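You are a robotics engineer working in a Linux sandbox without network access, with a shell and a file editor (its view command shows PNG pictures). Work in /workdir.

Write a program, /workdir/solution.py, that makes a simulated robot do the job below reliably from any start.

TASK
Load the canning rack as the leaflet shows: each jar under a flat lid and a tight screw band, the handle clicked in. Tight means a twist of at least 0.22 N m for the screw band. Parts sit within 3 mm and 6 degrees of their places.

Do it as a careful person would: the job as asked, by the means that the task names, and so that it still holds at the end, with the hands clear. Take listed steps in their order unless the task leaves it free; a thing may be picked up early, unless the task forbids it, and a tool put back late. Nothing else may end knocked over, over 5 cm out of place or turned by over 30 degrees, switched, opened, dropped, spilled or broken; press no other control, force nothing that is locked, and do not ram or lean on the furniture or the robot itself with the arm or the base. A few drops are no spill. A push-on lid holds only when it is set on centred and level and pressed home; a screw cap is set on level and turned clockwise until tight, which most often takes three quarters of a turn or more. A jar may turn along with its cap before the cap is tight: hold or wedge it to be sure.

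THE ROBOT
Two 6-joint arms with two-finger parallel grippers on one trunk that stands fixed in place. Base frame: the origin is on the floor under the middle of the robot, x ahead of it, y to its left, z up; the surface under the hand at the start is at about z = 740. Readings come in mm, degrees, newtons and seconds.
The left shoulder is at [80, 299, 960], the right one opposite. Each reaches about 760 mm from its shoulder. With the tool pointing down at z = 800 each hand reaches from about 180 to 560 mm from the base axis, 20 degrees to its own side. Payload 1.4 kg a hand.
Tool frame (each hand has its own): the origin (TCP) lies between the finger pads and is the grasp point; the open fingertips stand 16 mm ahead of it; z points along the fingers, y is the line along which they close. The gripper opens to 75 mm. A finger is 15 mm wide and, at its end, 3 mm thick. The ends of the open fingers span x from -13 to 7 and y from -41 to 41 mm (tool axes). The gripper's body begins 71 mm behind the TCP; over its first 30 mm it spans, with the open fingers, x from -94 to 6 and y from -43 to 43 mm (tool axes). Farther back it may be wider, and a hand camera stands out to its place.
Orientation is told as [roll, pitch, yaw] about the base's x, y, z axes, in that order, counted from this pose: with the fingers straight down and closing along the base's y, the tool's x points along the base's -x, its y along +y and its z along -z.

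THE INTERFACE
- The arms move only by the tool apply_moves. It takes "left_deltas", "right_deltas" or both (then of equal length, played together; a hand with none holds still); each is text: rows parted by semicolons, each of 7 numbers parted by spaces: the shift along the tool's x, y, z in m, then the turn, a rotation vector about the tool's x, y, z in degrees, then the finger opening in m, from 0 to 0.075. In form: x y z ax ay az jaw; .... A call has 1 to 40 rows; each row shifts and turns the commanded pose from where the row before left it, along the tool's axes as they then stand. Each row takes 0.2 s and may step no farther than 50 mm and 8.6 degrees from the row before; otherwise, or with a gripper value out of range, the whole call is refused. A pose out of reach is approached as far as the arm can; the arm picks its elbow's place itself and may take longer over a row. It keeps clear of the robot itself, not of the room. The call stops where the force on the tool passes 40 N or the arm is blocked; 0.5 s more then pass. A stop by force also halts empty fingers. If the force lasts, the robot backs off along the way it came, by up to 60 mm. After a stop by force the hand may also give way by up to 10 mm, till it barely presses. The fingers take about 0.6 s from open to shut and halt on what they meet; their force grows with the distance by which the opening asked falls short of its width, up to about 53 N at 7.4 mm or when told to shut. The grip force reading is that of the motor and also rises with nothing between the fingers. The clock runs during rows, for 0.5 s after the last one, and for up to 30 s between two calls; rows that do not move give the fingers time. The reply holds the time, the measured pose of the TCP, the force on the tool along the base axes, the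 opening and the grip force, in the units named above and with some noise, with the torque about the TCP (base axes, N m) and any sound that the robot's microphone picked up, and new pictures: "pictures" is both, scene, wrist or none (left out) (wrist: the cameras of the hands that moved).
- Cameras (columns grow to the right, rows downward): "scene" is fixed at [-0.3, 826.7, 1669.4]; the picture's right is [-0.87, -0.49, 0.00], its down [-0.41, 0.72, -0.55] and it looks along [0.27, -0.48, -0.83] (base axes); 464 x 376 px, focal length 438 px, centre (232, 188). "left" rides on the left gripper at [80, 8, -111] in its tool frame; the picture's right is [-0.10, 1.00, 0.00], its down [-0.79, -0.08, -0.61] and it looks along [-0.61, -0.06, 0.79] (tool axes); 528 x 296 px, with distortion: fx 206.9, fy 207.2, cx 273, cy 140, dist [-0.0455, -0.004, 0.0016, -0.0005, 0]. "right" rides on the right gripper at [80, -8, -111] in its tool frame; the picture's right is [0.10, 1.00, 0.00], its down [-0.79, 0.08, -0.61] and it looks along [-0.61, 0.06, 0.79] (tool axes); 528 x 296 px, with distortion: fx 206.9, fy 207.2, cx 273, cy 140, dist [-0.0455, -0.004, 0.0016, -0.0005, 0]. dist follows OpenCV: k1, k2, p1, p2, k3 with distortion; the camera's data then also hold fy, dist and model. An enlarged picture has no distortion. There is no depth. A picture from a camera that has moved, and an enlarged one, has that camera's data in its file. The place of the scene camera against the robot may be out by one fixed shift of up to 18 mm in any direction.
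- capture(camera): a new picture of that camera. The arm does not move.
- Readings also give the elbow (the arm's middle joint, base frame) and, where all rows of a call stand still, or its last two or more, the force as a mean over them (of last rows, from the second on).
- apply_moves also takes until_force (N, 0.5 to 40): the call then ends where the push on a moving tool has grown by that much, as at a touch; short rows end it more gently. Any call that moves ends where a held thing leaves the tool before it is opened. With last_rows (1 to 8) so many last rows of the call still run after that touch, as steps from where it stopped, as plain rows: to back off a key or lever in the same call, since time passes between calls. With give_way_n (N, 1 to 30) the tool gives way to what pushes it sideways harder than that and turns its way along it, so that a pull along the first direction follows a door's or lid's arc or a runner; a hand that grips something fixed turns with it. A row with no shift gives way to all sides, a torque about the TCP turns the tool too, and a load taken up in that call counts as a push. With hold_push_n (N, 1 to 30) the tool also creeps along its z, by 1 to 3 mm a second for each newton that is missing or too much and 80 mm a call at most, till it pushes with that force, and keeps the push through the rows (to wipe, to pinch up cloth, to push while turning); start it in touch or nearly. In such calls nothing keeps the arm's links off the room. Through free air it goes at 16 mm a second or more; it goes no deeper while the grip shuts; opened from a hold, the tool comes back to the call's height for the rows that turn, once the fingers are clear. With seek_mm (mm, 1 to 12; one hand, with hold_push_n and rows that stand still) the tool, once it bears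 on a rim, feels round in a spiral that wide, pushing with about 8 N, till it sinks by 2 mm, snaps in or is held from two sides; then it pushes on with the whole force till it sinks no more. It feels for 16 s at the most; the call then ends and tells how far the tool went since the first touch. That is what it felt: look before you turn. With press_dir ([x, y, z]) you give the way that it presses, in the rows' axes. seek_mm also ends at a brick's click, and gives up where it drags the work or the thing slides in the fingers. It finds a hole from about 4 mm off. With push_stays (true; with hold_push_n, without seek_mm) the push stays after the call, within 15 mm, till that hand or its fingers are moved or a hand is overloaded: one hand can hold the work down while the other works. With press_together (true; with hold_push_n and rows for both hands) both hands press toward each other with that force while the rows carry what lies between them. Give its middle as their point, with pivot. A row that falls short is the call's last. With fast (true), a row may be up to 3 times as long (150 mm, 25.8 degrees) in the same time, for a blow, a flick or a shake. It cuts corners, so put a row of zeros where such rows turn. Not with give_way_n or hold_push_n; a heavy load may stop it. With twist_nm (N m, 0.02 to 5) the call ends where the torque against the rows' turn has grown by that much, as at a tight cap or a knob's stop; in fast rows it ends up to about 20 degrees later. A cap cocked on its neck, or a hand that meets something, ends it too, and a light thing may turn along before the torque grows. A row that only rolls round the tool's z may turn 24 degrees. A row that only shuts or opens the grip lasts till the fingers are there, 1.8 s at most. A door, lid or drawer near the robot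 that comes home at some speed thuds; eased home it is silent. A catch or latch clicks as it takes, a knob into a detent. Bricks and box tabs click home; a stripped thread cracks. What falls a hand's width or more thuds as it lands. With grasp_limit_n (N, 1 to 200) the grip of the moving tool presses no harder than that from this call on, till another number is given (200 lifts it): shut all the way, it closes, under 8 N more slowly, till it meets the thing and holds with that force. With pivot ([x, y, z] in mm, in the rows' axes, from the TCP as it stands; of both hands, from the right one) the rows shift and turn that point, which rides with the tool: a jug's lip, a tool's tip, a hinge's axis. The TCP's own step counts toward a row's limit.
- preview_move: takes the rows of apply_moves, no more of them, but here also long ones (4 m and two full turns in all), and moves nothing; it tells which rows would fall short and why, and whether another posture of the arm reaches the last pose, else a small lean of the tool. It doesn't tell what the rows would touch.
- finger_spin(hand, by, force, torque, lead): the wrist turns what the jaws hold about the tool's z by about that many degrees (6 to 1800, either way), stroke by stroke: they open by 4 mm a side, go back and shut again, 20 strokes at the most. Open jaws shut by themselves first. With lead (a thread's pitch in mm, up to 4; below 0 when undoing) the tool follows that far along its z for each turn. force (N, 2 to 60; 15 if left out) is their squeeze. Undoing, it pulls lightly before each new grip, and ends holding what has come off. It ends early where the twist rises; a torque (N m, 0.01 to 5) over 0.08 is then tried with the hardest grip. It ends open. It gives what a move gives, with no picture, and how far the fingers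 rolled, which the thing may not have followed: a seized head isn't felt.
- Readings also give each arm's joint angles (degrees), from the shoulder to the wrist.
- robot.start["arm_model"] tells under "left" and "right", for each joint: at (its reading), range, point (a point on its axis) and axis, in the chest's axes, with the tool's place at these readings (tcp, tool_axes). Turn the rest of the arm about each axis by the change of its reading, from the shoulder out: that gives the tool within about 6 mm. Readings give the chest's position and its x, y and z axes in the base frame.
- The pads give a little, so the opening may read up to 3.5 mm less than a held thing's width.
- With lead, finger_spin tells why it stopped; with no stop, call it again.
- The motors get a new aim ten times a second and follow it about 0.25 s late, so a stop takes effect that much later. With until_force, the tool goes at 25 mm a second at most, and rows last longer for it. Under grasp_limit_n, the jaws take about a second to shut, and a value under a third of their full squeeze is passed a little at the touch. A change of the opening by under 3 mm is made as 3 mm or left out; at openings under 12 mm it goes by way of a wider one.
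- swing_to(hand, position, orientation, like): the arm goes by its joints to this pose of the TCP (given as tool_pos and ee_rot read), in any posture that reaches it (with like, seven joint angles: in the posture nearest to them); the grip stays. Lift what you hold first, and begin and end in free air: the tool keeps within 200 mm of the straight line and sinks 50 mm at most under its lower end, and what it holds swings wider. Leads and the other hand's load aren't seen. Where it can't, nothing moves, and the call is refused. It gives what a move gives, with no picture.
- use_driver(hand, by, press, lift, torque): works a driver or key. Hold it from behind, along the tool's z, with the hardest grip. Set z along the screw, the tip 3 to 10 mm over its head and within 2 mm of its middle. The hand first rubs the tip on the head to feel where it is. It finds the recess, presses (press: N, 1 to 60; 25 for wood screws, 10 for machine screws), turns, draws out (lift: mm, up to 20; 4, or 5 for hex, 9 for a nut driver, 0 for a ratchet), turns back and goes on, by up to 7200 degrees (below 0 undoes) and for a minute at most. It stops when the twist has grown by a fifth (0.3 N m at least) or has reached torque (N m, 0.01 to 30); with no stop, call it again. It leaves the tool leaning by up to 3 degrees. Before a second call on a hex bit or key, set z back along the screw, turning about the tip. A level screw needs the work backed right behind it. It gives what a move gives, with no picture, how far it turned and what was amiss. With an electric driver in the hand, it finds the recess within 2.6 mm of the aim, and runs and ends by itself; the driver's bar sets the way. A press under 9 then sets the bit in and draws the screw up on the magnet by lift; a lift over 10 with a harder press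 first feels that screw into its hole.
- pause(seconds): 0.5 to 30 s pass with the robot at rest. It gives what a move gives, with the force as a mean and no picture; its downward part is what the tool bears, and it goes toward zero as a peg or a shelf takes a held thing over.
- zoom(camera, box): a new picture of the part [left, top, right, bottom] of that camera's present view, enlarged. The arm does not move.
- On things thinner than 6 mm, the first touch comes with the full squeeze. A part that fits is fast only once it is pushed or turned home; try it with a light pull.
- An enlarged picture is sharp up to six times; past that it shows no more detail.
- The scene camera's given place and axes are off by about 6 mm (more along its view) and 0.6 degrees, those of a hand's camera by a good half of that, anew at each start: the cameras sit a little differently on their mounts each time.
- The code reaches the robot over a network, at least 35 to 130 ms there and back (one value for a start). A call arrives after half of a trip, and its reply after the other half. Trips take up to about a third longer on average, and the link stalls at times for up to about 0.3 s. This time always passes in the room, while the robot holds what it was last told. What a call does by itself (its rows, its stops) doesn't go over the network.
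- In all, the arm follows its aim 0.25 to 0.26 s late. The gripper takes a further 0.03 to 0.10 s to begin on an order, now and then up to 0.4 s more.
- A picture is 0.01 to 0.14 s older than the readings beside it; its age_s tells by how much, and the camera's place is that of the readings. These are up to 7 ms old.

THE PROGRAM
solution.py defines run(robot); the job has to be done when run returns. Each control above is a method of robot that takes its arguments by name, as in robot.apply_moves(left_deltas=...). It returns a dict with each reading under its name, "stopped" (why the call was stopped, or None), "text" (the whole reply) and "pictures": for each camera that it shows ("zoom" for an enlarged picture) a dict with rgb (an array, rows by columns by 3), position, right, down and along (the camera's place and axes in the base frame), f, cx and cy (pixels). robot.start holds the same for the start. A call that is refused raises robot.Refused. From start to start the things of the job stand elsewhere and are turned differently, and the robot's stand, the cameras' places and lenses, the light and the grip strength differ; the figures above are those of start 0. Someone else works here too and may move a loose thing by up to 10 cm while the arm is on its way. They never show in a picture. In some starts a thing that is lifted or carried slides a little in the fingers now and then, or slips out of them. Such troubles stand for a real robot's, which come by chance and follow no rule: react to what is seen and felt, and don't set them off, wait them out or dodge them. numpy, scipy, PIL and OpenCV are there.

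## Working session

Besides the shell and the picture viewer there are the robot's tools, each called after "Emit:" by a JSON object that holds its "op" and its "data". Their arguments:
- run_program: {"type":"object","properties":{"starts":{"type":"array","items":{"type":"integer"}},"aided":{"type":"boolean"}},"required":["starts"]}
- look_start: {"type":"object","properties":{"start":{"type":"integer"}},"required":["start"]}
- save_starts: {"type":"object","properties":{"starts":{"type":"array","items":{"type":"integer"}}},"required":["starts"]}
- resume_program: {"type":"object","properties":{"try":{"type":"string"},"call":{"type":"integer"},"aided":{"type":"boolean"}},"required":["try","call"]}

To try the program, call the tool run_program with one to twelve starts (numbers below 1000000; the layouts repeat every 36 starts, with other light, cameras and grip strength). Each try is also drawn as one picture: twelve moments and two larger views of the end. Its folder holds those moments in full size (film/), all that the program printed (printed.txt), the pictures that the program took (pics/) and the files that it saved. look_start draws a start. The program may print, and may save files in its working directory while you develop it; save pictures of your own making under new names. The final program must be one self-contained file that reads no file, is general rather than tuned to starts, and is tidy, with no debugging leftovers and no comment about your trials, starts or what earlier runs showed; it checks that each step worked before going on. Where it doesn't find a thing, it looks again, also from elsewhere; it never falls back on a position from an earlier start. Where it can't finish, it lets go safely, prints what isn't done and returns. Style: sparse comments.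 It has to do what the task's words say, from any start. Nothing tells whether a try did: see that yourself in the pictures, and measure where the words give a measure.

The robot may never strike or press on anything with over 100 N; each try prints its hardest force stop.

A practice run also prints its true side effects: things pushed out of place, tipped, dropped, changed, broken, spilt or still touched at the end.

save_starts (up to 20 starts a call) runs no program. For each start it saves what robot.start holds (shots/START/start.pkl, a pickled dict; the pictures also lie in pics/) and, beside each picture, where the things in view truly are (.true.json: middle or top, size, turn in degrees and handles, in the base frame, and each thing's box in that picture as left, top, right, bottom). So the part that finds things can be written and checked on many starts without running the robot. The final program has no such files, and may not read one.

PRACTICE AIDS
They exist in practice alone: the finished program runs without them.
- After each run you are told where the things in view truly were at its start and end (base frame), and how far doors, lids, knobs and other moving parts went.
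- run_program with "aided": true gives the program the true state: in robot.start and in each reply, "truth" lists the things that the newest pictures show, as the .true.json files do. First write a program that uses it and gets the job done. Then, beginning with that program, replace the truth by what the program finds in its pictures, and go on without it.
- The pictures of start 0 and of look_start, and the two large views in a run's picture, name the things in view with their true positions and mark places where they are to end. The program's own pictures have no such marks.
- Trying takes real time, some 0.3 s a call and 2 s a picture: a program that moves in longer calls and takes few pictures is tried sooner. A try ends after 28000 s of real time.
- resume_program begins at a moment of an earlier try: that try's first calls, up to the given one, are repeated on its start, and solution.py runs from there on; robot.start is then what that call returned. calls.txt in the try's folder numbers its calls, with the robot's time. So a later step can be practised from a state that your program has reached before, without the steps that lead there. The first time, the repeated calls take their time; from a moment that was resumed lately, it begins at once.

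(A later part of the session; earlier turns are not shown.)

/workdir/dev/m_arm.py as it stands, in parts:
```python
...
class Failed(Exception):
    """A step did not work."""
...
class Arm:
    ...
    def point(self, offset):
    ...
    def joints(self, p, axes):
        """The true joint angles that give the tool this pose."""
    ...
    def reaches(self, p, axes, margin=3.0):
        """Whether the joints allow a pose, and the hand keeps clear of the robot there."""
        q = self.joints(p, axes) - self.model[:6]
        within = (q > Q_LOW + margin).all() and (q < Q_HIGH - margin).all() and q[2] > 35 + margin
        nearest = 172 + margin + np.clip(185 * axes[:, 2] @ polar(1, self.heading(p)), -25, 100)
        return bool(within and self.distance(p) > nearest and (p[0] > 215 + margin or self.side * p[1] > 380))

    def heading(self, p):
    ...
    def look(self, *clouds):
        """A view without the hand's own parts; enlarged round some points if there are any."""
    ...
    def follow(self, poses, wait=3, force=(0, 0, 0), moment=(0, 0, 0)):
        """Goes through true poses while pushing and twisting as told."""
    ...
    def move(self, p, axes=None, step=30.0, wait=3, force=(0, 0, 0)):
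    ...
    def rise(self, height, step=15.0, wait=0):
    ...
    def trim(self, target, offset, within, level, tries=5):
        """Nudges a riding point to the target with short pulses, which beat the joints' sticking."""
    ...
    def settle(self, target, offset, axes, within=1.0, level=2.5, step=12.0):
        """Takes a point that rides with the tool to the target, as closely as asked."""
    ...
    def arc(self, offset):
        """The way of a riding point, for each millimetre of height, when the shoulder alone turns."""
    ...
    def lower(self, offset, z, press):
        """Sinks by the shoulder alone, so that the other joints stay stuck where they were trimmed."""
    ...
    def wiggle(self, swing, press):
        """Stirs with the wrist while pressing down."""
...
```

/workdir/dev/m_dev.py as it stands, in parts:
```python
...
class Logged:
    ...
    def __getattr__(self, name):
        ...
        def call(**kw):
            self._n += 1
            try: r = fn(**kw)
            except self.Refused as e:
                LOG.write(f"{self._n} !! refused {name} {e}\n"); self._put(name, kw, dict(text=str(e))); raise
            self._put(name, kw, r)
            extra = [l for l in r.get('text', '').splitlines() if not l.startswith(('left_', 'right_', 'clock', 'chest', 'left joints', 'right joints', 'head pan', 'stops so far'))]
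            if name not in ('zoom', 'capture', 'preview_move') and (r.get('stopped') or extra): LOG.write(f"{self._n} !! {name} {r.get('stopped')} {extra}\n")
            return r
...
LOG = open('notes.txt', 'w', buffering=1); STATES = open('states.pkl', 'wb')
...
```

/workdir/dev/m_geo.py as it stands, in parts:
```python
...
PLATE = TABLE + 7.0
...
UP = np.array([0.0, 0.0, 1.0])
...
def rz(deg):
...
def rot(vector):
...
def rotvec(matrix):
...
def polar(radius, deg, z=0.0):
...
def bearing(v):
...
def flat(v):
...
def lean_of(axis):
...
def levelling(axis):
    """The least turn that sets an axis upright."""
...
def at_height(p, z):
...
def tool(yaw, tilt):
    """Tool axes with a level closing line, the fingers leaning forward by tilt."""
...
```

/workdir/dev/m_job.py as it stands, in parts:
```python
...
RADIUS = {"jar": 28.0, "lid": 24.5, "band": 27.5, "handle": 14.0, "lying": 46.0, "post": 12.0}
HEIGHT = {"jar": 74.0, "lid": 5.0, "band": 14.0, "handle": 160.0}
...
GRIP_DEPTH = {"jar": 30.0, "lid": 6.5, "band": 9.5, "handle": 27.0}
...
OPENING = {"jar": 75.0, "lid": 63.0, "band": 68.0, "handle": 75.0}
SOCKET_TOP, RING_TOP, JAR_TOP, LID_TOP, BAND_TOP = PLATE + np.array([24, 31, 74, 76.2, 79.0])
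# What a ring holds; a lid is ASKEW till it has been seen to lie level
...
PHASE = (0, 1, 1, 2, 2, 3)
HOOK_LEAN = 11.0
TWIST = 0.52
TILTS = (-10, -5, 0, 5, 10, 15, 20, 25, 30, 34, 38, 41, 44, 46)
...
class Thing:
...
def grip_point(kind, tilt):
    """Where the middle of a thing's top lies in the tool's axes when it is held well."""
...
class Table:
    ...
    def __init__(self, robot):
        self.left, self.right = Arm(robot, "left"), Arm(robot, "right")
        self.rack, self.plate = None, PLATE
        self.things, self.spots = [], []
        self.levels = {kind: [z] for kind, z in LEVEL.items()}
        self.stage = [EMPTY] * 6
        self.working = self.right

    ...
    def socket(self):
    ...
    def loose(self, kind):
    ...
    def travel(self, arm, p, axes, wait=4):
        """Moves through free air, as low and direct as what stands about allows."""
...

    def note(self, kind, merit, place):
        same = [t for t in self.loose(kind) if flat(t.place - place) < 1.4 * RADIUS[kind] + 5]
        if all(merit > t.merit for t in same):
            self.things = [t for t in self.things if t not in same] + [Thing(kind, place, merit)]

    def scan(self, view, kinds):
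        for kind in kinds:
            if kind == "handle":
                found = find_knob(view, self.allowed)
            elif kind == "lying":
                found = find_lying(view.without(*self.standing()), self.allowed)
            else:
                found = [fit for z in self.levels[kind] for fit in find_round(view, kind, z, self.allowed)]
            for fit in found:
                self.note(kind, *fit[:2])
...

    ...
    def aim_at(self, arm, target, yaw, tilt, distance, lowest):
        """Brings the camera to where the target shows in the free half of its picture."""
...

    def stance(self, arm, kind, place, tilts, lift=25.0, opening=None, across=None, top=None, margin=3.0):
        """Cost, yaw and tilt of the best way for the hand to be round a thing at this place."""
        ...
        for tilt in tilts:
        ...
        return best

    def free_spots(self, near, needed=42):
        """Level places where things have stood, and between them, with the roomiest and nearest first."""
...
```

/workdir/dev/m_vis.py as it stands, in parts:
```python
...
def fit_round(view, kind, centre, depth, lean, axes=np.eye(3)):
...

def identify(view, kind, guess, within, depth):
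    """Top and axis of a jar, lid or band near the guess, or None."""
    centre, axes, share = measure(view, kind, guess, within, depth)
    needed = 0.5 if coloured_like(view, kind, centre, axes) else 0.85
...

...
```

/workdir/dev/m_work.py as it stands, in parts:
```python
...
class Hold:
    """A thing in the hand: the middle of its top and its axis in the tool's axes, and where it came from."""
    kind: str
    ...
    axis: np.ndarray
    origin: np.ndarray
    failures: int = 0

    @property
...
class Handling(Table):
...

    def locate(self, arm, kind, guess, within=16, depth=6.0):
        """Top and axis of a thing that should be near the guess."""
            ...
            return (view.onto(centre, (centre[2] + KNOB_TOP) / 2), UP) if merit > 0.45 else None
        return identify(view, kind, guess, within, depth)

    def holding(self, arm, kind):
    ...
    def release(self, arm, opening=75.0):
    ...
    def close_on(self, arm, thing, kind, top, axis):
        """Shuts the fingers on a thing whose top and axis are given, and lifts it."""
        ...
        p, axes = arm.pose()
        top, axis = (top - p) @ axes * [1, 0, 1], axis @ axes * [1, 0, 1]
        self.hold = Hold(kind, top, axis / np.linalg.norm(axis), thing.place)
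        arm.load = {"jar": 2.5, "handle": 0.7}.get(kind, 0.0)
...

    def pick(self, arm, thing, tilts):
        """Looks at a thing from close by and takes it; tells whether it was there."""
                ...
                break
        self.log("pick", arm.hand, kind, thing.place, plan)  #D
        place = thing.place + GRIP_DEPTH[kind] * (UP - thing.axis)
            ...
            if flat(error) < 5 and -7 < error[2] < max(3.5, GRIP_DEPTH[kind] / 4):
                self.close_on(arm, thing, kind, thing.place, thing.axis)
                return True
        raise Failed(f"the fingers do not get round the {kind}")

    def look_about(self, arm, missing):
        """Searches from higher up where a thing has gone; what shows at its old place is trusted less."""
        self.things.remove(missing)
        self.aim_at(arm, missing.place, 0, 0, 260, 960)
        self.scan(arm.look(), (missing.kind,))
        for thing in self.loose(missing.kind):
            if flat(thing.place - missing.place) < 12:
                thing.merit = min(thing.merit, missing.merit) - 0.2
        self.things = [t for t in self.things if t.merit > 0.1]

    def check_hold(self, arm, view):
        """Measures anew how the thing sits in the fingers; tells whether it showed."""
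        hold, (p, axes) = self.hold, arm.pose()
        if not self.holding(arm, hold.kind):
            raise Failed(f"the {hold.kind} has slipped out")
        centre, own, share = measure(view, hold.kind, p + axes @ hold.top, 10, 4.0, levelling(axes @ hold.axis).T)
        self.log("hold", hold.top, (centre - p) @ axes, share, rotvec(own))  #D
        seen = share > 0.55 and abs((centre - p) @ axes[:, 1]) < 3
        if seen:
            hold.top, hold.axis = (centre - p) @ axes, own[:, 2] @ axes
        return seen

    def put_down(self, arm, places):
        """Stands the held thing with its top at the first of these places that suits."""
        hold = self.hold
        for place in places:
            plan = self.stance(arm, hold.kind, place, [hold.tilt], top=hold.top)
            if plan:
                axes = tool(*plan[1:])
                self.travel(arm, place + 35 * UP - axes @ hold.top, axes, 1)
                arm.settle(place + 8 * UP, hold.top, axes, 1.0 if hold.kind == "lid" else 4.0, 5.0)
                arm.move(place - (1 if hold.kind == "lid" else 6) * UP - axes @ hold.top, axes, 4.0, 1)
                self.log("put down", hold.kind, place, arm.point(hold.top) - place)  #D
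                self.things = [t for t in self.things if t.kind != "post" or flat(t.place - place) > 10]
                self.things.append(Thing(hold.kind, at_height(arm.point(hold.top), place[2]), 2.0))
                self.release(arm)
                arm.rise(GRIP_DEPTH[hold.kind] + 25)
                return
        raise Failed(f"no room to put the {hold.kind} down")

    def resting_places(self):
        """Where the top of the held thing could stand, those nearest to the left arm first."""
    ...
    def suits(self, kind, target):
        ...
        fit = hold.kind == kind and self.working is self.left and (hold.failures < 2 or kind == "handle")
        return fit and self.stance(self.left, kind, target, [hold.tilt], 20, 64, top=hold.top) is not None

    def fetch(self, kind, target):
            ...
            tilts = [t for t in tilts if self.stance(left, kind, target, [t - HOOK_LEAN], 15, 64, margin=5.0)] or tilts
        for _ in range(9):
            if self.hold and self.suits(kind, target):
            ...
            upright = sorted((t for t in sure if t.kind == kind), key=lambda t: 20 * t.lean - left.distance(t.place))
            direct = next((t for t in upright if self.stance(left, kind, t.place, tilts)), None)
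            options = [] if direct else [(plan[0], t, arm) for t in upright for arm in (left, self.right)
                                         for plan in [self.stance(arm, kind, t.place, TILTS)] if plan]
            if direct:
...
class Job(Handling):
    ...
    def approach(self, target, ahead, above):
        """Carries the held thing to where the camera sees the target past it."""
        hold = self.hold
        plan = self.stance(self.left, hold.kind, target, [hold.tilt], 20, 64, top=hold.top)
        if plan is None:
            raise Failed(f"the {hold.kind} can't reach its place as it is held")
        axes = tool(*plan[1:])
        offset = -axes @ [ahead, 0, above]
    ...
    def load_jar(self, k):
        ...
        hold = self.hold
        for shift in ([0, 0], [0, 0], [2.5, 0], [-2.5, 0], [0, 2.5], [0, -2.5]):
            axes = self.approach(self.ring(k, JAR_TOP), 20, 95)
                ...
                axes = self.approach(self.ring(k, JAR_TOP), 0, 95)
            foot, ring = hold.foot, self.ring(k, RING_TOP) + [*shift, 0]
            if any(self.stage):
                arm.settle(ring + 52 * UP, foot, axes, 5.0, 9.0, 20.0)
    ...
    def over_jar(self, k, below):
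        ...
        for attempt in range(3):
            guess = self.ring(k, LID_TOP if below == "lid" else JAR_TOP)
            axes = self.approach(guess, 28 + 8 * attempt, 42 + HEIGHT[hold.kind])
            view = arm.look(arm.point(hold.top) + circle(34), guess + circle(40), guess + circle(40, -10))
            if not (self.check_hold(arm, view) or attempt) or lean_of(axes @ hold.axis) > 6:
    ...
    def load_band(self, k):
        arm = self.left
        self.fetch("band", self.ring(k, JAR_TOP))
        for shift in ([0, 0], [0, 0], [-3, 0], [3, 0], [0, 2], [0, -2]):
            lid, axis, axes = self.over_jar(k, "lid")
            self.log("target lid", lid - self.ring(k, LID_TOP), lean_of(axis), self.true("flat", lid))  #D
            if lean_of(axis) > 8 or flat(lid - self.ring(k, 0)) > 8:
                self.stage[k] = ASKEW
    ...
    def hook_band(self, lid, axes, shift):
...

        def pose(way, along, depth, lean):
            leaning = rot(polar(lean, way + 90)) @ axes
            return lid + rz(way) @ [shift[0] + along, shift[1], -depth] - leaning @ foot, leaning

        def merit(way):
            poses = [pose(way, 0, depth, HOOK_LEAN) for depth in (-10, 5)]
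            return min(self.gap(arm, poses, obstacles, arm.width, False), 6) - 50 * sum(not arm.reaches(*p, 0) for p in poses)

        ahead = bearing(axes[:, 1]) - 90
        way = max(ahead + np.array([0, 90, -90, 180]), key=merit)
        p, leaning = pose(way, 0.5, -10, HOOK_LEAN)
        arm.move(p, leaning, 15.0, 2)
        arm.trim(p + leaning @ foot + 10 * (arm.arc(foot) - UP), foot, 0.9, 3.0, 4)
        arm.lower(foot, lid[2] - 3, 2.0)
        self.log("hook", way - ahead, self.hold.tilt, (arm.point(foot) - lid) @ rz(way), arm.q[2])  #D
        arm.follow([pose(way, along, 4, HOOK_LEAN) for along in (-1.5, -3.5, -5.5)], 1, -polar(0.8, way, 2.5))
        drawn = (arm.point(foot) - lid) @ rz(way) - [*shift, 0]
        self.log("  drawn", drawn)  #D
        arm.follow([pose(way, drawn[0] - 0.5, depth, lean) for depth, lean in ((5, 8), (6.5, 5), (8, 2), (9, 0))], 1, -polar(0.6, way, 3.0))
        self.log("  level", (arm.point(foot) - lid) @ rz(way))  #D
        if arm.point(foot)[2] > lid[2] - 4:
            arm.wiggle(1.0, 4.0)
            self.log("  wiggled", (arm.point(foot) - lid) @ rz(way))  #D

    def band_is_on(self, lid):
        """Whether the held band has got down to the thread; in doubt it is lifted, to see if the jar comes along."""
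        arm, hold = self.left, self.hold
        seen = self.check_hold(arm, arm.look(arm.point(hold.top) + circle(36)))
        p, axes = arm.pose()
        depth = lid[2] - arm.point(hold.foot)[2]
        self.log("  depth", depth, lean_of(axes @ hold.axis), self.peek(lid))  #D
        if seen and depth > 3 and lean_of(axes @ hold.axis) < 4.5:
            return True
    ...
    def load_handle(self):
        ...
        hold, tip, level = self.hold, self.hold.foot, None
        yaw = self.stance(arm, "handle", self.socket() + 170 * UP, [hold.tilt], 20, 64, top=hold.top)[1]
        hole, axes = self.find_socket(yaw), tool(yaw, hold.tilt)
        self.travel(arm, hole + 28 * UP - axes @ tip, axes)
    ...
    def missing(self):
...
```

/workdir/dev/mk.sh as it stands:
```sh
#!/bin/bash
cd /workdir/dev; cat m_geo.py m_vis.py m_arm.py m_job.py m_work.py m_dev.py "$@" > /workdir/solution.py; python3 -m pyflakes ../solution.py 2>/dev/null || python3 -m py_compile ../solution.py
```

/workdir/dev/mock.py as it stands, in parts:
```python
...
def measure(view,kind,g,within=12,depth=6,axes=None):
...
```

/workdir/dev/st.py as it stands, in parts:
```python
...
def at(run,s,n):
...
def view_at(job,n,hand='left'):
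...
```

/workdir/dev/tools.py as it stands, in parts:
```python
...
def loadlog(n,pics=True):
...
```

View /workdir/dev/sheet.png

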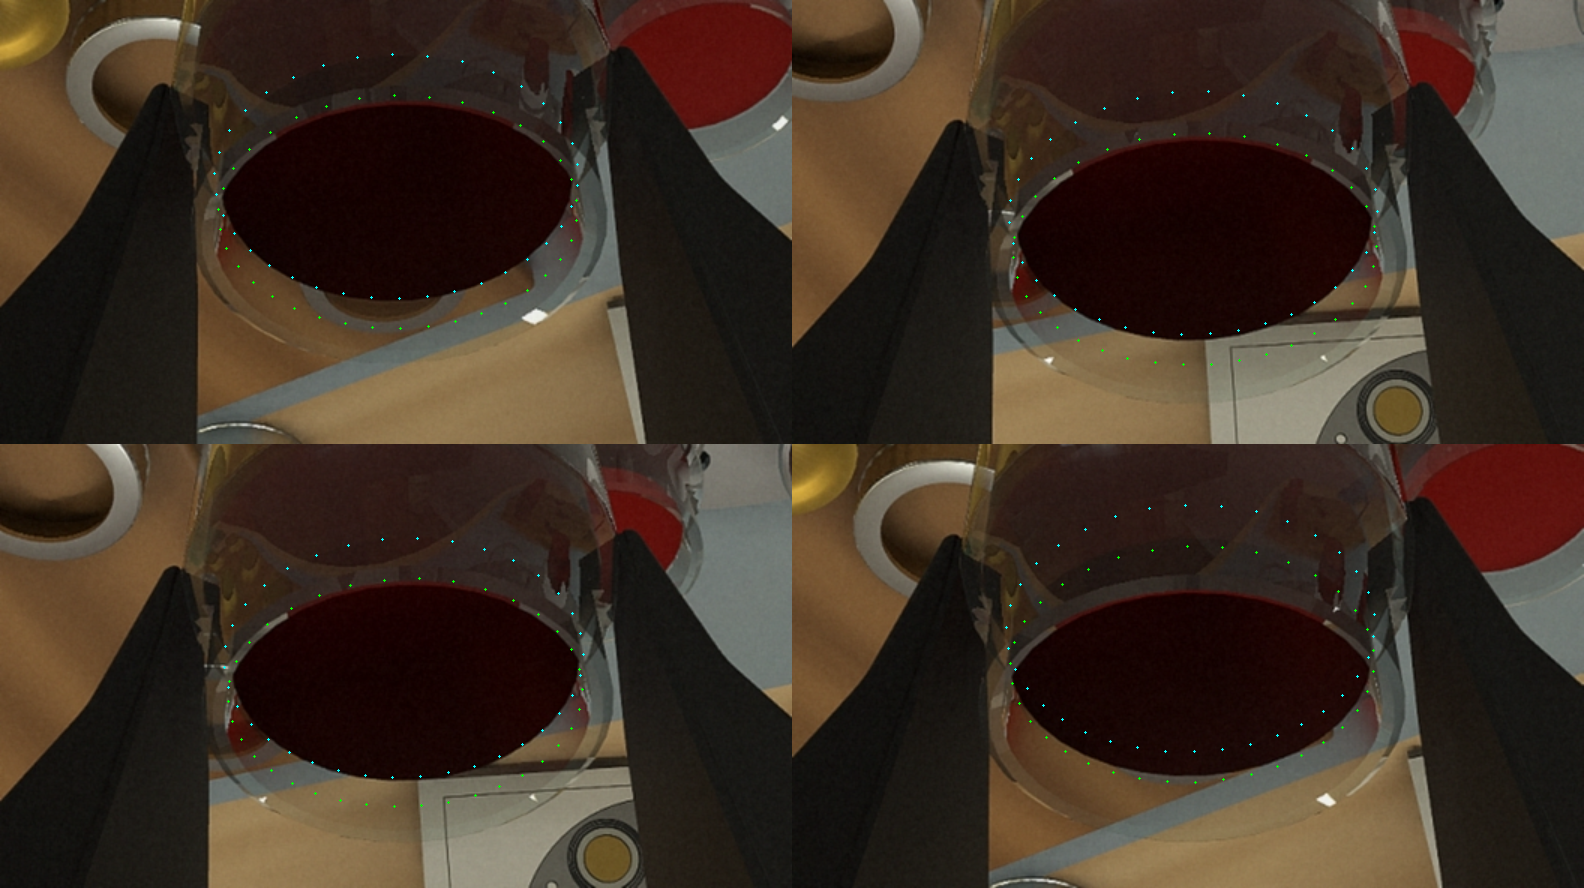

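```bash
cd /workdir/dev; cat > g8.py <<'EOF'
from st import *
import re
for s in (0,2,6,17):
    L=loadlog((21,s),False); w=np.array([e[3].get('wall',0) for e in L]); print(s,len(L),(w[170]-w[0])/60,(w[min(270,len(L)-1)]-w[170])/60, time.strftime('%H:%M:%S',time.gmtime(w[0])))
for run,s in ((24,12),(24,0),(24,2),(24,13),(21,17),(21,6),(21,9)):
    job=at(run,s,100); print('##',run,s)
    for line in open(f'../runs/{run:03d}_start{s}/notes.txt'):
        m=re.match(r'(\d+) \d+s hold \[(.*?)\] \[(.*?)\] (\S+)',line)
        if not m: continue
        n=int(m[1]); top=np.array(m[2].split(),float)
        if top[2]>-5: continue
        v=view_at(job,n); p,ax=job.L[n][3]['note']['pose']
        c0,a0,s0=measure(v,'jar',p+ax@top,10,4.0)
        fits=[fit_round(v,'jar',c0,4.0,3.0,rot(l*ax[:,1])) for l in (0,-4,4)]
        c1,a1,s1=max(fits,key=lambda f:f[2])
        R=rz(bearing(ax[:,1])-90)
        t=[t for t in job.L[n][3]['truth'] if t['centre'][2]>840 and 'jelly' in t['name']]
        print(n,'%.2f %.2f'%(s0,s1),'lean',(a1[:,2]@R)[:2]*57.3,'dtop',(c1-c0)@R,'dfoot',(c1-74*a1[:,2]-c0+74*UP)@R,'true tilt',t and t[0]['tilt'])
EOF
python3 g8.py
```

```text
0 745 7.45880800485611 4.390692496299744 00:25:22
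2 577 6.99742614030838 3.9285428206125896 00:26:51
6 693 7.385081891218821 3.909211834271749 00:25:22
17 553 7.001333145300547 4.159775292873382 00:25:22
## 24 12
55 0.88 0.92 lean [-0.36  0.13] dtop [ 1.43  0.03 -0.76] dfoot [ 1.9  -0.13 -0.76] true tilt 1
71 0.94 0.90 lean [-0.2   0.32] dtop [ 0.57  0.08 -0.38] dfoot [ 0.83 -0.33 -0.38] true tilt 0
91 0.93 0.91 lean [-0.1  -0.08] dtop [ 0.14 -0.04 -0.12] dfoot [ 0.26  0.06 -0.12] true tilt 0
110 0.77 0.87 lean [-1.92  1.33] dtop [ 3.46  0.4  -3.17] dfoot [ 5.94 -1.32 -3.11] true tilt 2
119 0.62 0.96 lean [-1.67  0.61] dtop [ 2.9  -0.05 -2.56] dfoot [ 5.05 -0.84 -2.52] true tilt 2
127 0.58 0.96 lean [-2.53  0.47] dtop [ 4.89 -0.25 -4.36] dfoot [ 8.16 -0.85 -4.28] true tilt 3
136 0.53 0.89 lean [-2.74  1.03] dtop [ 4.64  0.02 -4.19] dfoot [ 8.18 -1.31 -4.09] true tilt 3
145 0.55 0.96 lean [-2.12  0.36] dtop [ 3.89  0.12 -3.34] dfoot [ 6.63 -0.34 -3.29] true tilt 2
156 0.45 0.96 lean [-2.25  0.26] dtop [ 3.62 -0.04 -3.2 ] dfoot [ 6.53 -0.38 -3.14] true tilt 2
168 0.55 0.96 lean [-2.12  0.24] dtop [ 3.66  0.05 -3.2 ] dfoot [ 6.4  -0.26 -3.15] true tilt 3
179 0.48 0.89 lean [-2.41  1.  ] dtop [ 3.33  0.23 -3.09] dfoot [ 6.45 -1.07 -3.01] true tilt 3
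187 0.56 0.96 lean [-2.66  0.55] dtop [ 5.27 -0.16 -4.64] dfoot [ 8.7  -0.87 -4.56] true tilt 3
196 0.50 0.96 lean [-2.32  0.33] dtop [ 4.25 -0.04 -3.72] dfoot [ 7.25 -0.46 -3.66] true tilt 3
205 0.52 0.97 lean [-2.87  0.57] dtop [ 5.54 -0.14 -4.76] dfoot [ 9.25 -0.87 -4.66] true tilt 3
213 0.53 0.97 lean [-2.9   0.41] dtop [ 5.27 -0.14 -4.53] dfoot [ 9.01 -0.66 -4.43] true tilt 3
252 0.92 0.93 lean [-0.   -0.47] dtop [ 0.3  -0.18 -0.2 ] dfoot [ 0.3   0.42 -0.19] true tilt 1
271 0.92 0.91 lean [-0.04 -0.1 ] dtop [ 0.12 -0.04 -0.09] dfoot [ 0.17  0.08 -0.09] true tilt 0
288 0.95 0.92 lean [-0.46  0.08] dtop [ 0.68 -0.05 -0.59] dfoot [ 1.27 -0.16 -0.58] true tilt 1
## 24 0
56 0.73 0.97 lean [ 0.46 -0.91] dtop [-1.75 -0.58  0.69] dfoot [-2.35  0.58  0.7 ] true tilt 1
77 0.91 0.92 lean [-0.6  -0.58] dtop [ 0.89 -0.25 -0.77] dfoot [ 1.66  0.5  -0.76] true tilt 1
98 0.72 0.95 lean [-0.85 -1.45] dtop [ 0.37 -0.57 -0.49] dfoot [ 1.47  1.29 -0.46] true tilt 2
123 0.88 0.92 lean [-0.31 -0.55] dtop [ 0.44 -0.21 -0.38] dfoot [ 0.84  0.49 -0.38] true tilt 0
140 0.94 0.95 lean [-0.46  0.16] dtop [ 0.68 -0.04 -0.61] dfoot [ 1.28 -0.25 -0.61] true tilt 1
158 0.91 0.93 lean [-1.18 -0.15] dtop [ 1.65 -0.2  -1.4 ] dfoot [ 3.18  0.   -1.38] true tilt 1
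## 24 2
57 0.25 0.49 lean [-3.56 -0.06] dtop [-0.5   0.    1.37] dfoot [4.1  0.08 1.52] true tilt 0
77 0.56 0.60 lean [-0.77  0.31] dtop [-0.19  0.2  -0.2 ] dfoot [ 0.8  -0.19 -0.19] true tilt 0
96 0.92 0.96 lean [0.25 0.16] dtop [-0.66  0.13  0.36] dfoot [-0.99 -0.08  0.36] true tilt 0
113 0.90 0.91 lean [-0.51 -0.28] dtop [ 0.8  -0.22 -0.67] dfoot [ 1.45  0.14 -0.67] true tilt 1
132 0.95 0.95 lean [-0.69  0.2 ] dtop [ 1.03 -0.1  -0.8 ] dfoot [ 1.92 -0.36 -0.79] true tilt 1
152 0.90 0.93 lean [-0.49  0.47] dtop [ 1.02 -0.04 -0.8 ] dfoot [ 1.65 -0.65 -0.8 ] true tilt 1
## 24 13
55 0.94 0.95 lean [-1.    0.17] dtop [ 1.32 -0.1  -1.23] dfoot [ 2.61 -0.32 -1.22] true tilt 1
70 0.96 0.93 lean [-0.8   0.42] dtop [ 0.83  0.07 -0.81] dfoot [ 1.86 -0.47 -0.8 ] true tilt 1
89 0.71 0.92 lean [-1.29 -0.81] dtop [ 1.96 -0.44 -1.63] dfoot [ 3.63  0.61 -1.6 ] true tilt 1
105 0.96 0.93 lean [-0.61  0.26] dtop [ 0.88  0.02 -0.81] dfoot [ 1.67 -0.32 -0.81] true tilt 1
123 0.90 0.93 lean [-0.91 -0.13] dtop [ 1.25 -0.15 -1.1 ] dfoot [ 2.42  0.02 -1.09] true tilt 1
140 0.82 0.86 lean [-0.72 -0.71] dtop [ 1.3  -0.25 -1.16] dfoot [ 2.22  0.67 -1.15] true tilt 1
## 21 17
56 0.90 0.92 lean [-0.13  0.23] dtop [ 0.28  0.08 -0.2 ] dfoot [ 0.44 -0.22 -0.2 ] true tilt 0
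75 0.91 0.94 lean [-0.44 -0.24] dtop [ 0.52 -0.13 -0.47] dfoot [ 1.09  0.18 -0.47] true tilt 0
113 0.93 0.95 lean [-0.4 -0.3] dtop [ 0.51 -0.14 -0.46] dfoot [ 1.03  0.25 -0.46] true tilt 1
133 0.93 0.94 lean [ 0.45 -0.28] dtop [-0.83  0.04  0.74] dfoot [-1.41  0.41  0.74] true tilt 0
152 0.93 0.93 lean [0.06 0.2 ] dtop [-0.06  0.07  0.06] dfoot [-0.14 -0.19  0.06] true tilt 0
191 0.93 0.95 lean [ 0.06 -0.43] dtop [-0.21 -0.12  0.16] dfoot [-0.29  0.44  0.16] true tilt 0
## 21 6
55 0.86 0.88 lean [-0.44 -0.29] dtop [ 1.02 -0.31 -0.73] dfoot [ 1.58  0.07 -0.72] true tilt 0
73 0.76 0.91 lean [-0.72 -1.27] dtop [ 0.39 -0.57 -0.51] dfoot [ 1.31  1.07 -0.48] true tilt 1
93 0.72 0.88 lean [-1.09 -0.97] dtop [ 0.85 -0.56 -0.83] dfoot [ 2.26  0.7  -0.8 ] true tilt 2
111 0.76 0.89 lean [-0.9  -1.35] dtop [ 0.47 -0.64 -0.59] dfoot [ 1.64  1.11 -0.56] true tilt 1
130 0.82 0.90 lean [-0.71 -1.  ] dtop [ 0.9  -0.54 -0.83] dfoot [ 1.82  0.75 -0.81] true tilt 1
150 0.87 0.91 lean [-0.61 -0.19] dtop [ 0.73 -0.24 -0.69] dfoot [ 1.52  0.01 -0.69] true tilt 1
## 21 9
56 0.55 0.78 lean [ 1.07 -0.11] dtop [-9.8   0.33  3.35] dfoot [-11.18   0.48   3.36] true tilt 0
81 0.95 0.96 lean [-0.35 -0.33] dtop [ 0.4  -0.13 -0.38] dfoot [ 0.86  0.3  -0.37] true tilt 0
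97 0.94 0.94 lean [-0.01  0.17] dtop [ 0.05  0.03 -0.03] dfoot [ 0.06 -0.19 -0.03] true tilt 0
113 0.91 0.93 lean [-0.55  0.48] dtop [ 0.88  0.07 -0.76] dfoot [ 1.59 -0.54 -0.76] true tilt 1
129 0.95 0.94 lean [-0.04  0.16] dtop [ 0.11  0.04 -0.09] dfoot [ 0.17 -0.16 -0.09] true tilt 0
152 0.89 0.93 lean [ 0.1  -0.09] dtop [-0.26 -0.01  0.19] dfoot [-0.39  0.1   0.19] true tilt 0
```

```bash
cd /workdir/dev; cat > ed.py <<'EOF'
def sub(fn, old, new, count=1):
    s=open(fn).read(); assert s.count(old)==count, (fn, old[:60], s.count(old)); open(fn,'w').write(s.replace(old,new))
def between(fn, a, b, new):
    s=open(fn).read(); assert s.count(a)==1,(a,s.count(a)); i=s.index(a); j=s.index(b,i); open(fn,'w').write(s[:i]+new+s[j:])
EOF
python3 - <<'EOF'
from ed import *
sub('m_vis.py','''def identify(view, kind, guess, within, depth):
    """Top and axis of a jar, lid or band near the guess, or None."""
    centre, axes, share = measure(view, kind, guess, within, depth)''','''def identify(view, kind, guess, within, depth, axis=UP):
    """Top and axis of a jar, lid or band near the guess, or None."""
    centre, axes, share = measure(view, kind, guess, within, depth, levelling(axis).T)''')

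between('m_job.py','    def stance(self','    def free_spots','''    def stance(self, arm, kind, place, tilts, opening=None, across=None, top=None, margin=3.0, lean=0.0):
        """Cost, yaw and tilt of the best way for the hand to be round a thing at this place, also when it leans."""
        obstacles, best = self.obstacles(place), None
        for tilt, turn in itertools.product(tilts, (0, 15, -15, 30, -30, 45, -45, 60, -60, 75, -75, 90, -90)):
            yaw, held = arm.heading(place) + turn, grip_point(kind, tilt) if top is None else top
            cost = abs(tilt - 10) + 0.15 * abs(turn) + (0 if across is None else 150 * abs(polar(1, yaw + 90) @ across))
            if best is not None and cost >= best[0]:
                continue
            poses = [(place - tool(yaw, t) @ held, tool(yaw, t)) for t in {tilt, tilt - lean}]
            raised = [(p + 20 * UP, axes) for p, axes in poses]
            if all(arm.reaches(*pose, margin) for pose in poses) and all(arm.reaches(*pose, margin - 3) for pose in raised):
                gap = self.gap(arm, poses + raised, obstacles, opening or OPENING[kind], False)
                # a nearly straight elbow makes the hand's height hard to set
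                cost += 4 * max(0, 10 - gap) + 0.6 * max(0, 65 - min(arm.joints(*pose)[2] for pose in poses))
                if gap > 0 and (best is None or cost < best[0]):
                    best = cost, yaw, tilt
        return best

    def placing(self, kind, target, tilt, top=None, margin=3.0):
        """The yaw, and the lean for hooking a band, with which a thing held at this tilt can be set into the rack."""
        for lean in HOOK_LEANS if kind == "band" else (0.0,):
            plan = self.stance(self.left, kind, target, [tilt], 64, top=top, margin=margin, lean=lean)
            if plan:
                return plan[1], lean

''')
sub('m_job.py','HOOK_LEAN = 11.0\n','HOOK_LEANS = (11.0, -11.0)\n')
sub('m_job.py','self.things, self.spots = [], []','self.things, self.spots, self.misses = [], [], []')
between('m_job.py','    def note(self','    def scan(self','''    def note(self, kind, merit, place):
        merit -= 0.15 * sum(t.kind == kind and flat(t.place - place) < 20 for t in self.misses)
        same = [t for t in self.loose(kind) if flat(t.place - place) < 1.4 * RADIUS[kind] + 5]
        if merit > max([t.merit for t in same], default=0.1):
            self.things = [t for t in self.things if t not in same] + [Thing(kind, place, merit)]

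''')

sub('m_work.py','''    """A thing in the hand: the middle of its top and its axis in the tool's axes, and where it came from."""''',
'''    """A thing in the hand: the middle of its top and its axis in the tool's axes, and where and how it was taken."""''')
sub('m_work.py','''    origin: np.ndarray
''','''    origin: np.ndarray
    taken: np.ndarray
''')
sub('m_work.py','def locate(self, arm, kind, guess, within=16, depth=6.0):','def locate(self, arm, kind, guess, within=16, depth=6.0, axis=UP):')
sub('m_work.py','return identify(view, kind, guess, within, depth)','return identify(view, kind, guess, within, depth, axis)')
sub('m_work.py','''        top, axis = (top - p) @ axes * [1, 0, 1], axis @ axes * [1, 0, 1]
        self.hold = Hold(kind, top, axis / np.linalg.norm(axis), thing.place)''','''        origin, top, axis = top, (top - p) @ axes * [1, 0, 1], axis @ axes * [1, 0, 1]
        self.hold = Hold(kind, top, axis / np.linalg.norm(axis), origin, axes)''')
between('m_work.py','    def pick(self','        self.log("pick"','''    def grasp(self, arm, thing, tilts):
        if thing.lean < 5:
            return self.stance(arm, thing.kind, thing.place, tilts)
        return self.stance(arm, thing.kind, thing.place, [t for t in tilts if t + thing.lean < 47], across=thing.axis * [1, 1, 0])

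    def pick(self, arm, thing, tilts):
        """Looks at a thing from close by and takes it, if it is there."""
        kind = thing.kind
        above, within = GRIP_DEPTH[kind] + 30, 22 if kind == "handle" else 16
        arm.jaw = 75.0
        for _ in range(3):
            plan = self.grasp(arm, thing, tilts)
            if plan is None:
                return
            axes, top = tool(*plan[1:]), grip_point(kind, plan[2])
            self.travel(arm, thing.place + above * UP - axes @ top, axes)
            found = self.locate(arm, kind, thing.place, within, axis=thing.axis)
            if found is None:
                self.aim_at(arm, thing.place, 0, 0, 190, thing.place[2] + 60)
                found = self.locate(arm, kind, thing.place, within + 8)
                if found is None:
                    return self.look_about(arm, thing)
                self.travel(arm, found[0] + above * UP - axes @ top, axes, 0)
            same = flat(found[0] - thing.place) < 10 and (thing.lean > 5 or lean_of(found[1]) < 5)
            thing.place, thing.axis, thing.merit = *found, max(thing.merit, 0.9)
            if same:
                break
''')
sub('m_work.py','''                self.close_on(arm, thing, kind, thing.place, thing.axis)
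                return True
''','''                return self.close_on(arm, thing, kind, thing.place, thing.axis)
''')
between('m_work.py','    def look_about','    def resting_places','''    def look_about(self, arm, missing):
        """Searches from higher up where a thing has gone; what shows at its old place is trusted less."""
        self.things.remove(missing)
        self.misses.append(missing)
        self.aim_at(arm, missing.place, 0, 0, 260, 960)
        self.scan(arm.look(), (missing.kind,))

    def check_hold(self, arm, view):
        """Measures anew how the thing sits in the fingers; tells whether it showed."""
        hold, (p, axes) = self.hold, arm.pose()
        if not self.holding(arm, hold.kind):
            raise Failed(f"the {hold.kind} has slipped out")
        centre, own, share = measure(view, hold.kind, p + axes @ hold.top, 10, 4.0, levelling(axes @ hold.axis).T)
        if hold.kind == "jar":
            fits = [fit_round(view, "jar", centre, 4.0, 3.0, rot(lean * axes[:, 1]) @ own) for lean in (0, -4, 4, -8, 8)]
            centre, own, share = max(fits, key=lambda fit: fit[2])
        self.log("hold", hold.top, (centre - p) @ axes, share, rotvec(own))  #D
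        seen = share > (0.8 if hold.kind == "jar" else 0.55) and abs((centre - p) @ axes[:, 1]) < 3
        if seen:
            hold.top, hold.axis = (centre - p) @ axes, own[:, 2] @ axes
        return seen

    def put_down(self, arm, places):
        """Stands the held thing with its top at the first of these places that suits, or else where it was taken."""
        hold = self.hold
        plans = ((place, self.stance(arm, hold.kind, place, [hold.tilt], top=hold.top)) for place in places)
        place, axes = next(((place, tool(*plan[1:])) for place, plan in plans if plan), (hold.origin, hold.taken))
        self.travel(arm, place + 35 * UP - axes @ hold.top, axes, 1)
        arm.settle(place + 8 * UP, hold.top, axes, 1.0 if hold.kind == "lid" else 4.0, 5.0)
        arm.move(place - {"lid": 1, "band": 3}.get(hold.kind, 6) * UP - axes @ hold.top, axes, 4.0, 1)
        self.log("put down", hold.kind, place, arm.point(hold.top) - place)  #D
        self.things = [t for t in self.things if t.kind != "post" or flat(t.place - place) > 10]
        self.things.append(Thing(hold.kind, at_height(arm.point(hold.top), place[2]), 2.0))
        arm.move(arm.pose()[0], wait=0)
        self.release(arm, OPENING[hold.kind])
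        arm.rise(GRIP_DEPTH[hold.kind] + 25)

''')
between('m_work.py','        return fit and self.stance(self.left, kind, target','        for _ in range(9):','''        return fit and self.placing(kind, target, hold.tilt, hold.top) is not None

    def fetch(self, kind, target):
        """Takes a thing of a kind in a way that suits the target; brings it nearer first if need be."""
        left = self.left
        leans = {t: plan[1] for t in TILTS for plan in [self.placing(kind, target, t, margin=5.0)] if plan}
        tilts = [t for t in leans if leans[t] != HOOK_LEANS[1]] or list(leans)
''')
sub('m_work.py','direct = next((t for t in upright if self.stance(left, kind, t.place, tilts)), None)','direct = next((t for t in upright if self.grasp(left, t, tilts)), None)')
sub('m_work.py','for plan in [self.stance(arm, kind, t.place, TILTS)] if plan]','for plan in [self.grasp(arm, t, TILTS)] if plan]')
sub('m_work.py','''        plan = self.stance(self.left, hold.kind, target, [hold.tilt], 20, 64, top=hold.top)
        if plan is None:
            raise Failed(f"the {hold.kind} can't reach its place as it is held")
        axes = tool(*plan[1:])''','''        plan = self.placing(hold.kind, target, hold.tilt, hold.top)
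        if plan is None:
            raise Failed(f"the {hold.kind} can't reach its place as it is held")
        axes = tool(plan[0], hold.tilt)''')
sub('m_work.py','for shift in ([0, 0], [0, 0], [2.5, 0], [-2.5, 0], [0, 2.5], [0, -2.5]):','for shift in ([0, 0], [0, 0], [3.5, 0], [-3.5, 0], [0, 3], [0, -3], [7, 0], [-7, 0]):')
sub('m_work.py','''            foot, ring = hold.foot, self.ring(k, RING_TOP) + [*shift, 0]
''','''            axes = levelling(axes @ hold.axis) @ axes
            foot, ring = hold.foot, self.ring(k, RING_TOP) + rz(bearing(axes[:, 1]) - 90) @ [*shift, 0]
''')
sub('m_work.py','''            guess = self.ring(k, LID_TOP if below == "lid" else JAR_TOP)
            axes = self.approach(guess, 28 + 8 * attempt, 42 + HEIGHT[hold.kind])
''','''            guess = self.ring(k, LID_TOP if below == "lid" else JAR_TOP)
            axes = self.approach(self.ring(k, BAND_SET if below == "lid" else JAR_TOP), 28 + 8 * attempt, 46)
''')
sub('m_job.py','SOCKET_TOP, RING_TOP, JAR_TOP, LID_TOP, BAND_TOP = PLATE + np.array([24, 31, 74, 76.2, 79.0])','SOCKET_TOP, RING_TOP, JAR_TOP, LID_TOP, BAND_TOP, BAND_SET = PLATE + np.array([24, 31, 74, 76.2, 79.0, 84.5])')
sub('m_work.py','self.fetch("band", self.ring(k, JAR_TOP))','self.fetch("band", self.ring(k, BAND_SET))')
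sub('m_work.py','for shift in ([0, 0], [0, 0], [-3, 0], [3, 0], [0, 2], [0, -2]):','for shift in ([0, 0], [0, 0], [0, 2], [0, -2], [2.5, 0], [-3, 0]):')
sub('m_work.py','if lean_of(axis) > 8 or flat(lid - self.ring(k, 0)) > 8:','if lean_of(axis) > 4.5 or flat(lid - self.ring(k, 0)) > 8:')
between('m_work.py','        def pose(way, along, depth, lean):','    def band_is_on','''        def pose(way, along, depth, lean):
            leaning = rot(polar(lean, way + 90)) @ axes
            return lid + rz(way) @ [shift[0] + along, shift[1], -depth] - leaning @ foot, leaning

        def merit(lean):
            poses = [pose(ahead, 0, depth, lean) for depth in (-10, 5)]
            return min(self.gap(arm, poses, obstacles, arm.width, False), 2) - 9 * sum(not arm.reaches(*p, -2) for p in poses)

        ahead = bearing(axes[:, 1]) - 90
        lean = max(HOOK_LEANS, key=merit)
        way, lean = ahead + 180 * (lean < 0), abs(lean)
        p, leaning = pose(way, 0.5, -10, lean)
        arm.move(p, leaning, 15.0, 2)
        arm.trim(p + leaning @ foot + 10 * (arm.arc(foot) - UP), foot, 0.9, 3.0, 4)
        arm.lower(foot, lid[2] - 3, 2.0)
        self.log("hook", way - ahead, self.hold.tilt, (arm.point(foot) - lid) @ rz(way), arm.q[2])  #D
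        arm.follow([pose(way, along, 4, lean) for along in (-1.5, -3.5, -5.5)], 1, -polar(0.8, way, 2.5))
        drawn = (arm.point(foot) - lid) @ rz(way) - [*shift, 0]
        self.log("  drawn", drawn)  #D
        if drawn[2] > 2:
            return
        path = [pose(way, drawn[0] - 0.5, depth, lean) for depth, lean in ((5, 8), (6.5, 5), (8, 2), (9, 0))]
        arm.follow(path, 1, -polar(0.6, way, 3.0))
        self.log("  level", (arm.point(foot) - lid) @ rz(way))  #D
        if arm.point(foot)[2] > lid[2] - 4.5:
            arm.wiggle(1.0, 4.0)
            self.log("  wiggled", (arm.point(foot) - lid) @ rz(way))  #D

''')
sub('m_work.py','if seen and depth > 3 and lean_of(axes @ hold.axis) < 4.5:','if seen and depth > 4.3 and lean_of(axes @ hold.axis) < 5:')
sub('m_work.py','''        yaw = self.stance(arm, "handle", self.socket() + 170 * UP, [hold.tilt], 20, 64, top=hold.top)[1]
''','''        yaw = self.placing("handle", self.socket() + 170 * UP, hold.tilt, hold.top)[0]
''')
sub('m_dev.py','''            self._n += 1
''','''            self._n += 1
            if self._n > 1400: raise SystemExit('call budget')
''')
EOF
grep -n "stance(" m_work.py m_job.py; ./mk.sh; python3 mock.py 0 2 7 13 16 18 2>&1 | sed 's/np.int64//g'; grep " hook " /tmp/mock/notes.txt | awk '{print $4,$5,$NF}' | tr '\n' ';'
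```

```text
m_work.py:68:            return self.stance(arm, thing.kind, thing.place, tilts)
m_work.py:69:        return self.stance(arm, thing.kind, thing.place, [t for t in tilts if t + thing.lean < 47], across=thing.axis * [1, 1, 0])
m_work.py:130:        plans = ((place, self.stance(arm, hold.kind, place, [hold.tilt], top=hold.top)) for place in places)
m_work.py:182:                self.put_down(self.working, itertools.chain((p for p in places if self.stance(left, kind, p, tilts)), places))
m_work.py:185:            upright = sorted((t for t in sure if t.kind == kind), key=lambda t: 20 * t.lean - left.distance(t.place))
m_work.py:202:        arm = min(self.left, self.right, key=lambda a: a.distance(thing.place))
m_work.py:415:                plan = self.stance(arm, "lid", guess, TILTS)
m_work.py:428:            plan = self.stance(arm, "lid", place, TILTS, across=polar(1, way + 90))
m_work.py:718:        k = min(range(6), key=lambda k: (PHASE[self.stage[k]], -self.stage[k], -self.left.distance(self.ring(k, 0))))
m_job.py:128:        near = min(self.left.distance(p), self.right.distance(p)) < 730
m_job.py:240:    def stance(self, arm, kind, place, tilts, opening=None, across=None, top=None, margin=3.0, lean=0.0):
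m_job.py:261:            plan = self.stance(self.left, kind, target, [tilt], 64, top=top, margin=margin, lean=lean)
m_job.py:272:        order = np.argsort([self.left.distance(p) - 6 * min(r, needed + 13) for p, r in zip(places, room)])
0 clock 843 calls 413 cpu 6 in rack {'jar': (6), 'lid': (6), 'band': (6), 'handle': (1)}
2 clock 972 calls 519 cpu 6 in rack {'jar': (6), 'lid': (6), 'band': (6), 'handle': (1)}
7 clock 933 calls 474 cpu 7 in rack {'jar': (6), 'lid': (6), 'band': (6), 'handle': (1)}
13 clock 888 calls 435 cpu 7 in rack {'jar': (6), 'lid': (6), 'band': (6), 'handle': (1)}
16 clock 1002 calls 504 cpu 11 in rack {'jar': (6), 'lid': (6), 'band': (6), 'handle': (1)}
18 clock 1216 calls 682 cpu 10 in rack {'jar': (6), 'lid': (6), 'band': (6), 'handle': (1)}
0.00 46.09 113.20;0.00 34.09 102.75;0.00 25.09 107.15;0.00 15.08 97.27;0.00 10.09 112.17;0.00 10.05 114.02;0.00 46.08 50.81;0.00 44.09 53.92;0.00 30.05 37.46;0.00 25.10 44.90;0.00 10.09 59.75;0.00 10.10 49.50;0.00 46.07 57.03;0.00 41.09 73.40;0.00 30.09 63.69;0.00 30.09 83.96;0.00 10.10 61.76;0.00 10.10 74.93;0.00 44.09 124.10;0.00 38.09 123.78;0.00 25.09 110.82;0.00 10.10 112.00;0.00 10.09 116.21;0.00 15.10 133.28;0.00 41.08 67.29;0.00 38.07 68.43;0.00 10.12 46.74;0.00 15.10 53.31;0.00 15.10 76.22;0.00 15.10 84.78;0.00 41.09 62.54;0.00 41.09 72.89;0.00 30.09 62.57;0.00 15.10 52.70;0.00 10.08 60.63;0.00 46.12 125.12;
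```

Emit:
{"op": "save_starts", "data": {"starts": [38]}}

```text
shots/38: start.pkl, pics/000_scene.true.json, pics/000_right.true.json, pics/000_left.true.json
```

```bash
cd /workdir/dev; python3 - <<'EOF'
from ed import *
sub('m_arm.py','and q[2] > 35 + margin','and q[2] > 35 + 2.5 * margin')
EOF
cat > flag.py <<'EOF'
import sys,pickle
# flag.py driver.py start ... : builds a solution in which FLAGGED(robot) tells whether the run is at one of these starts
P=[list(pickle.load(open(f'/workdir/shots/{s}/start.pkl','rb'))['left_tool_pos'])+list(pickle.load(open(f'/workdir/shots/{s}/start.pkl','rb'))['right_tool_pos']) for s in sys.argv[2:]]
open('/tmp/_flag.py','w').write(f'''
def FLAGGED(robot):
    return any(np.abs(np.r_[robot.start["left_tool_pos"], robot.start["right_tool_pos"]] - p).max() < 0.6 for p in {P})
''')
import subprocess; subprocess.run(['./mk.sh','/tmp/_flag.py',sys.argv[1]])
EOF
cat > x3.py <<'EOF'
_run, _over = run, Job.over_jar
def run(robot):
    global HOOK_LEANS
    if FLAGGED(robot):
        LOG.write("perturbed\n")
        rng = np.random.default_rng(int(abs(robot.start["left_tool_pos"][0]) * 10))
        def over(self, k, below):
            top, axis, axes = _over(self, k, below)
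            if below == "jar":
                d = polar(rng.uniform(2.5, 6), rng.uniform(0, 360)); self.log("perturb", d); top = top + d
            return top, axis, axes
        Job.over_jar = over
        HOOK_LEANS = (-11.0, 11.0)
    _run(robot)
EOF
sleep 5; ls ../shots/38 && python3 flag.py x3.py 6 9 38 && python3 - <<'EOF'
import pickle
for s in (2,38,6,9): print(s,pickle.load(open(f'/workdir/shots/{s}/start.pkl','rb'))['left_tool_pos'],pickle.load(open(f'/workdir/shots/{s}/start.pkl','rb'))['right_tool_pos'])
EOF
```

```text
pics
start.pkl
2 [295.7, 551.3, 960.0] [314.7, -102.5, 986.9]
38 [244.0, 488.9, 957.4] [281.9, -437.0, 1006.5]
6 [304.4, 139.3, 1019.3] [338.4, -201.6, 960.0]
9 [291.5, 558.2, 959.4] [317.9, -99.9, 961.5]
```

```bash
cd /workdir/dev; mkdir -p old/s025; cp m_*.py old/s025/; python3 mock.py 2 38 6 2>&1 | sed 's/np.int64//g'; grep -c perturbed /tmp/mock/notes.txt; grep " hook " /tmp/mock/notes.txt | awk '{print $4,$5,$NF}' | tr '\n' ';'
```

```text
2 clock 951 calls 510 cpu 8 in rack {'jar': (6), 'lid': (6), 'band': (6), 'handle': (1)}
38 clock 986 calls 526 cpu 8 in rack {'jar': (6), 'lid': (6), 'band': (6), 'handle': (1)}
6 clock 896 calls 444 cpu 8 in rack {'jar': (6), 'lid': (6), 'band': (6), 'handle': (1)}
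2
0.00 46.08 50.84;0.00 44.09 53.95;0.00 34.05 52.35;0.00 25.10 45.06;0.00 10.09 59.81;0.00 10.10 49.51;180.00 46.08 69.65;180.00 30.05 73.62;180.00 25.10 84.59;180.00 15.08 75.85;180.00 10.10 88.23;180.00 10.10 94.60;180.00 46.09 103.18;180.00 46.09 114.08;180.00 34.07 123.67;180.00 30.09 125.21;180.00 10.10 116.45;180.00 10.10 119.40;
```

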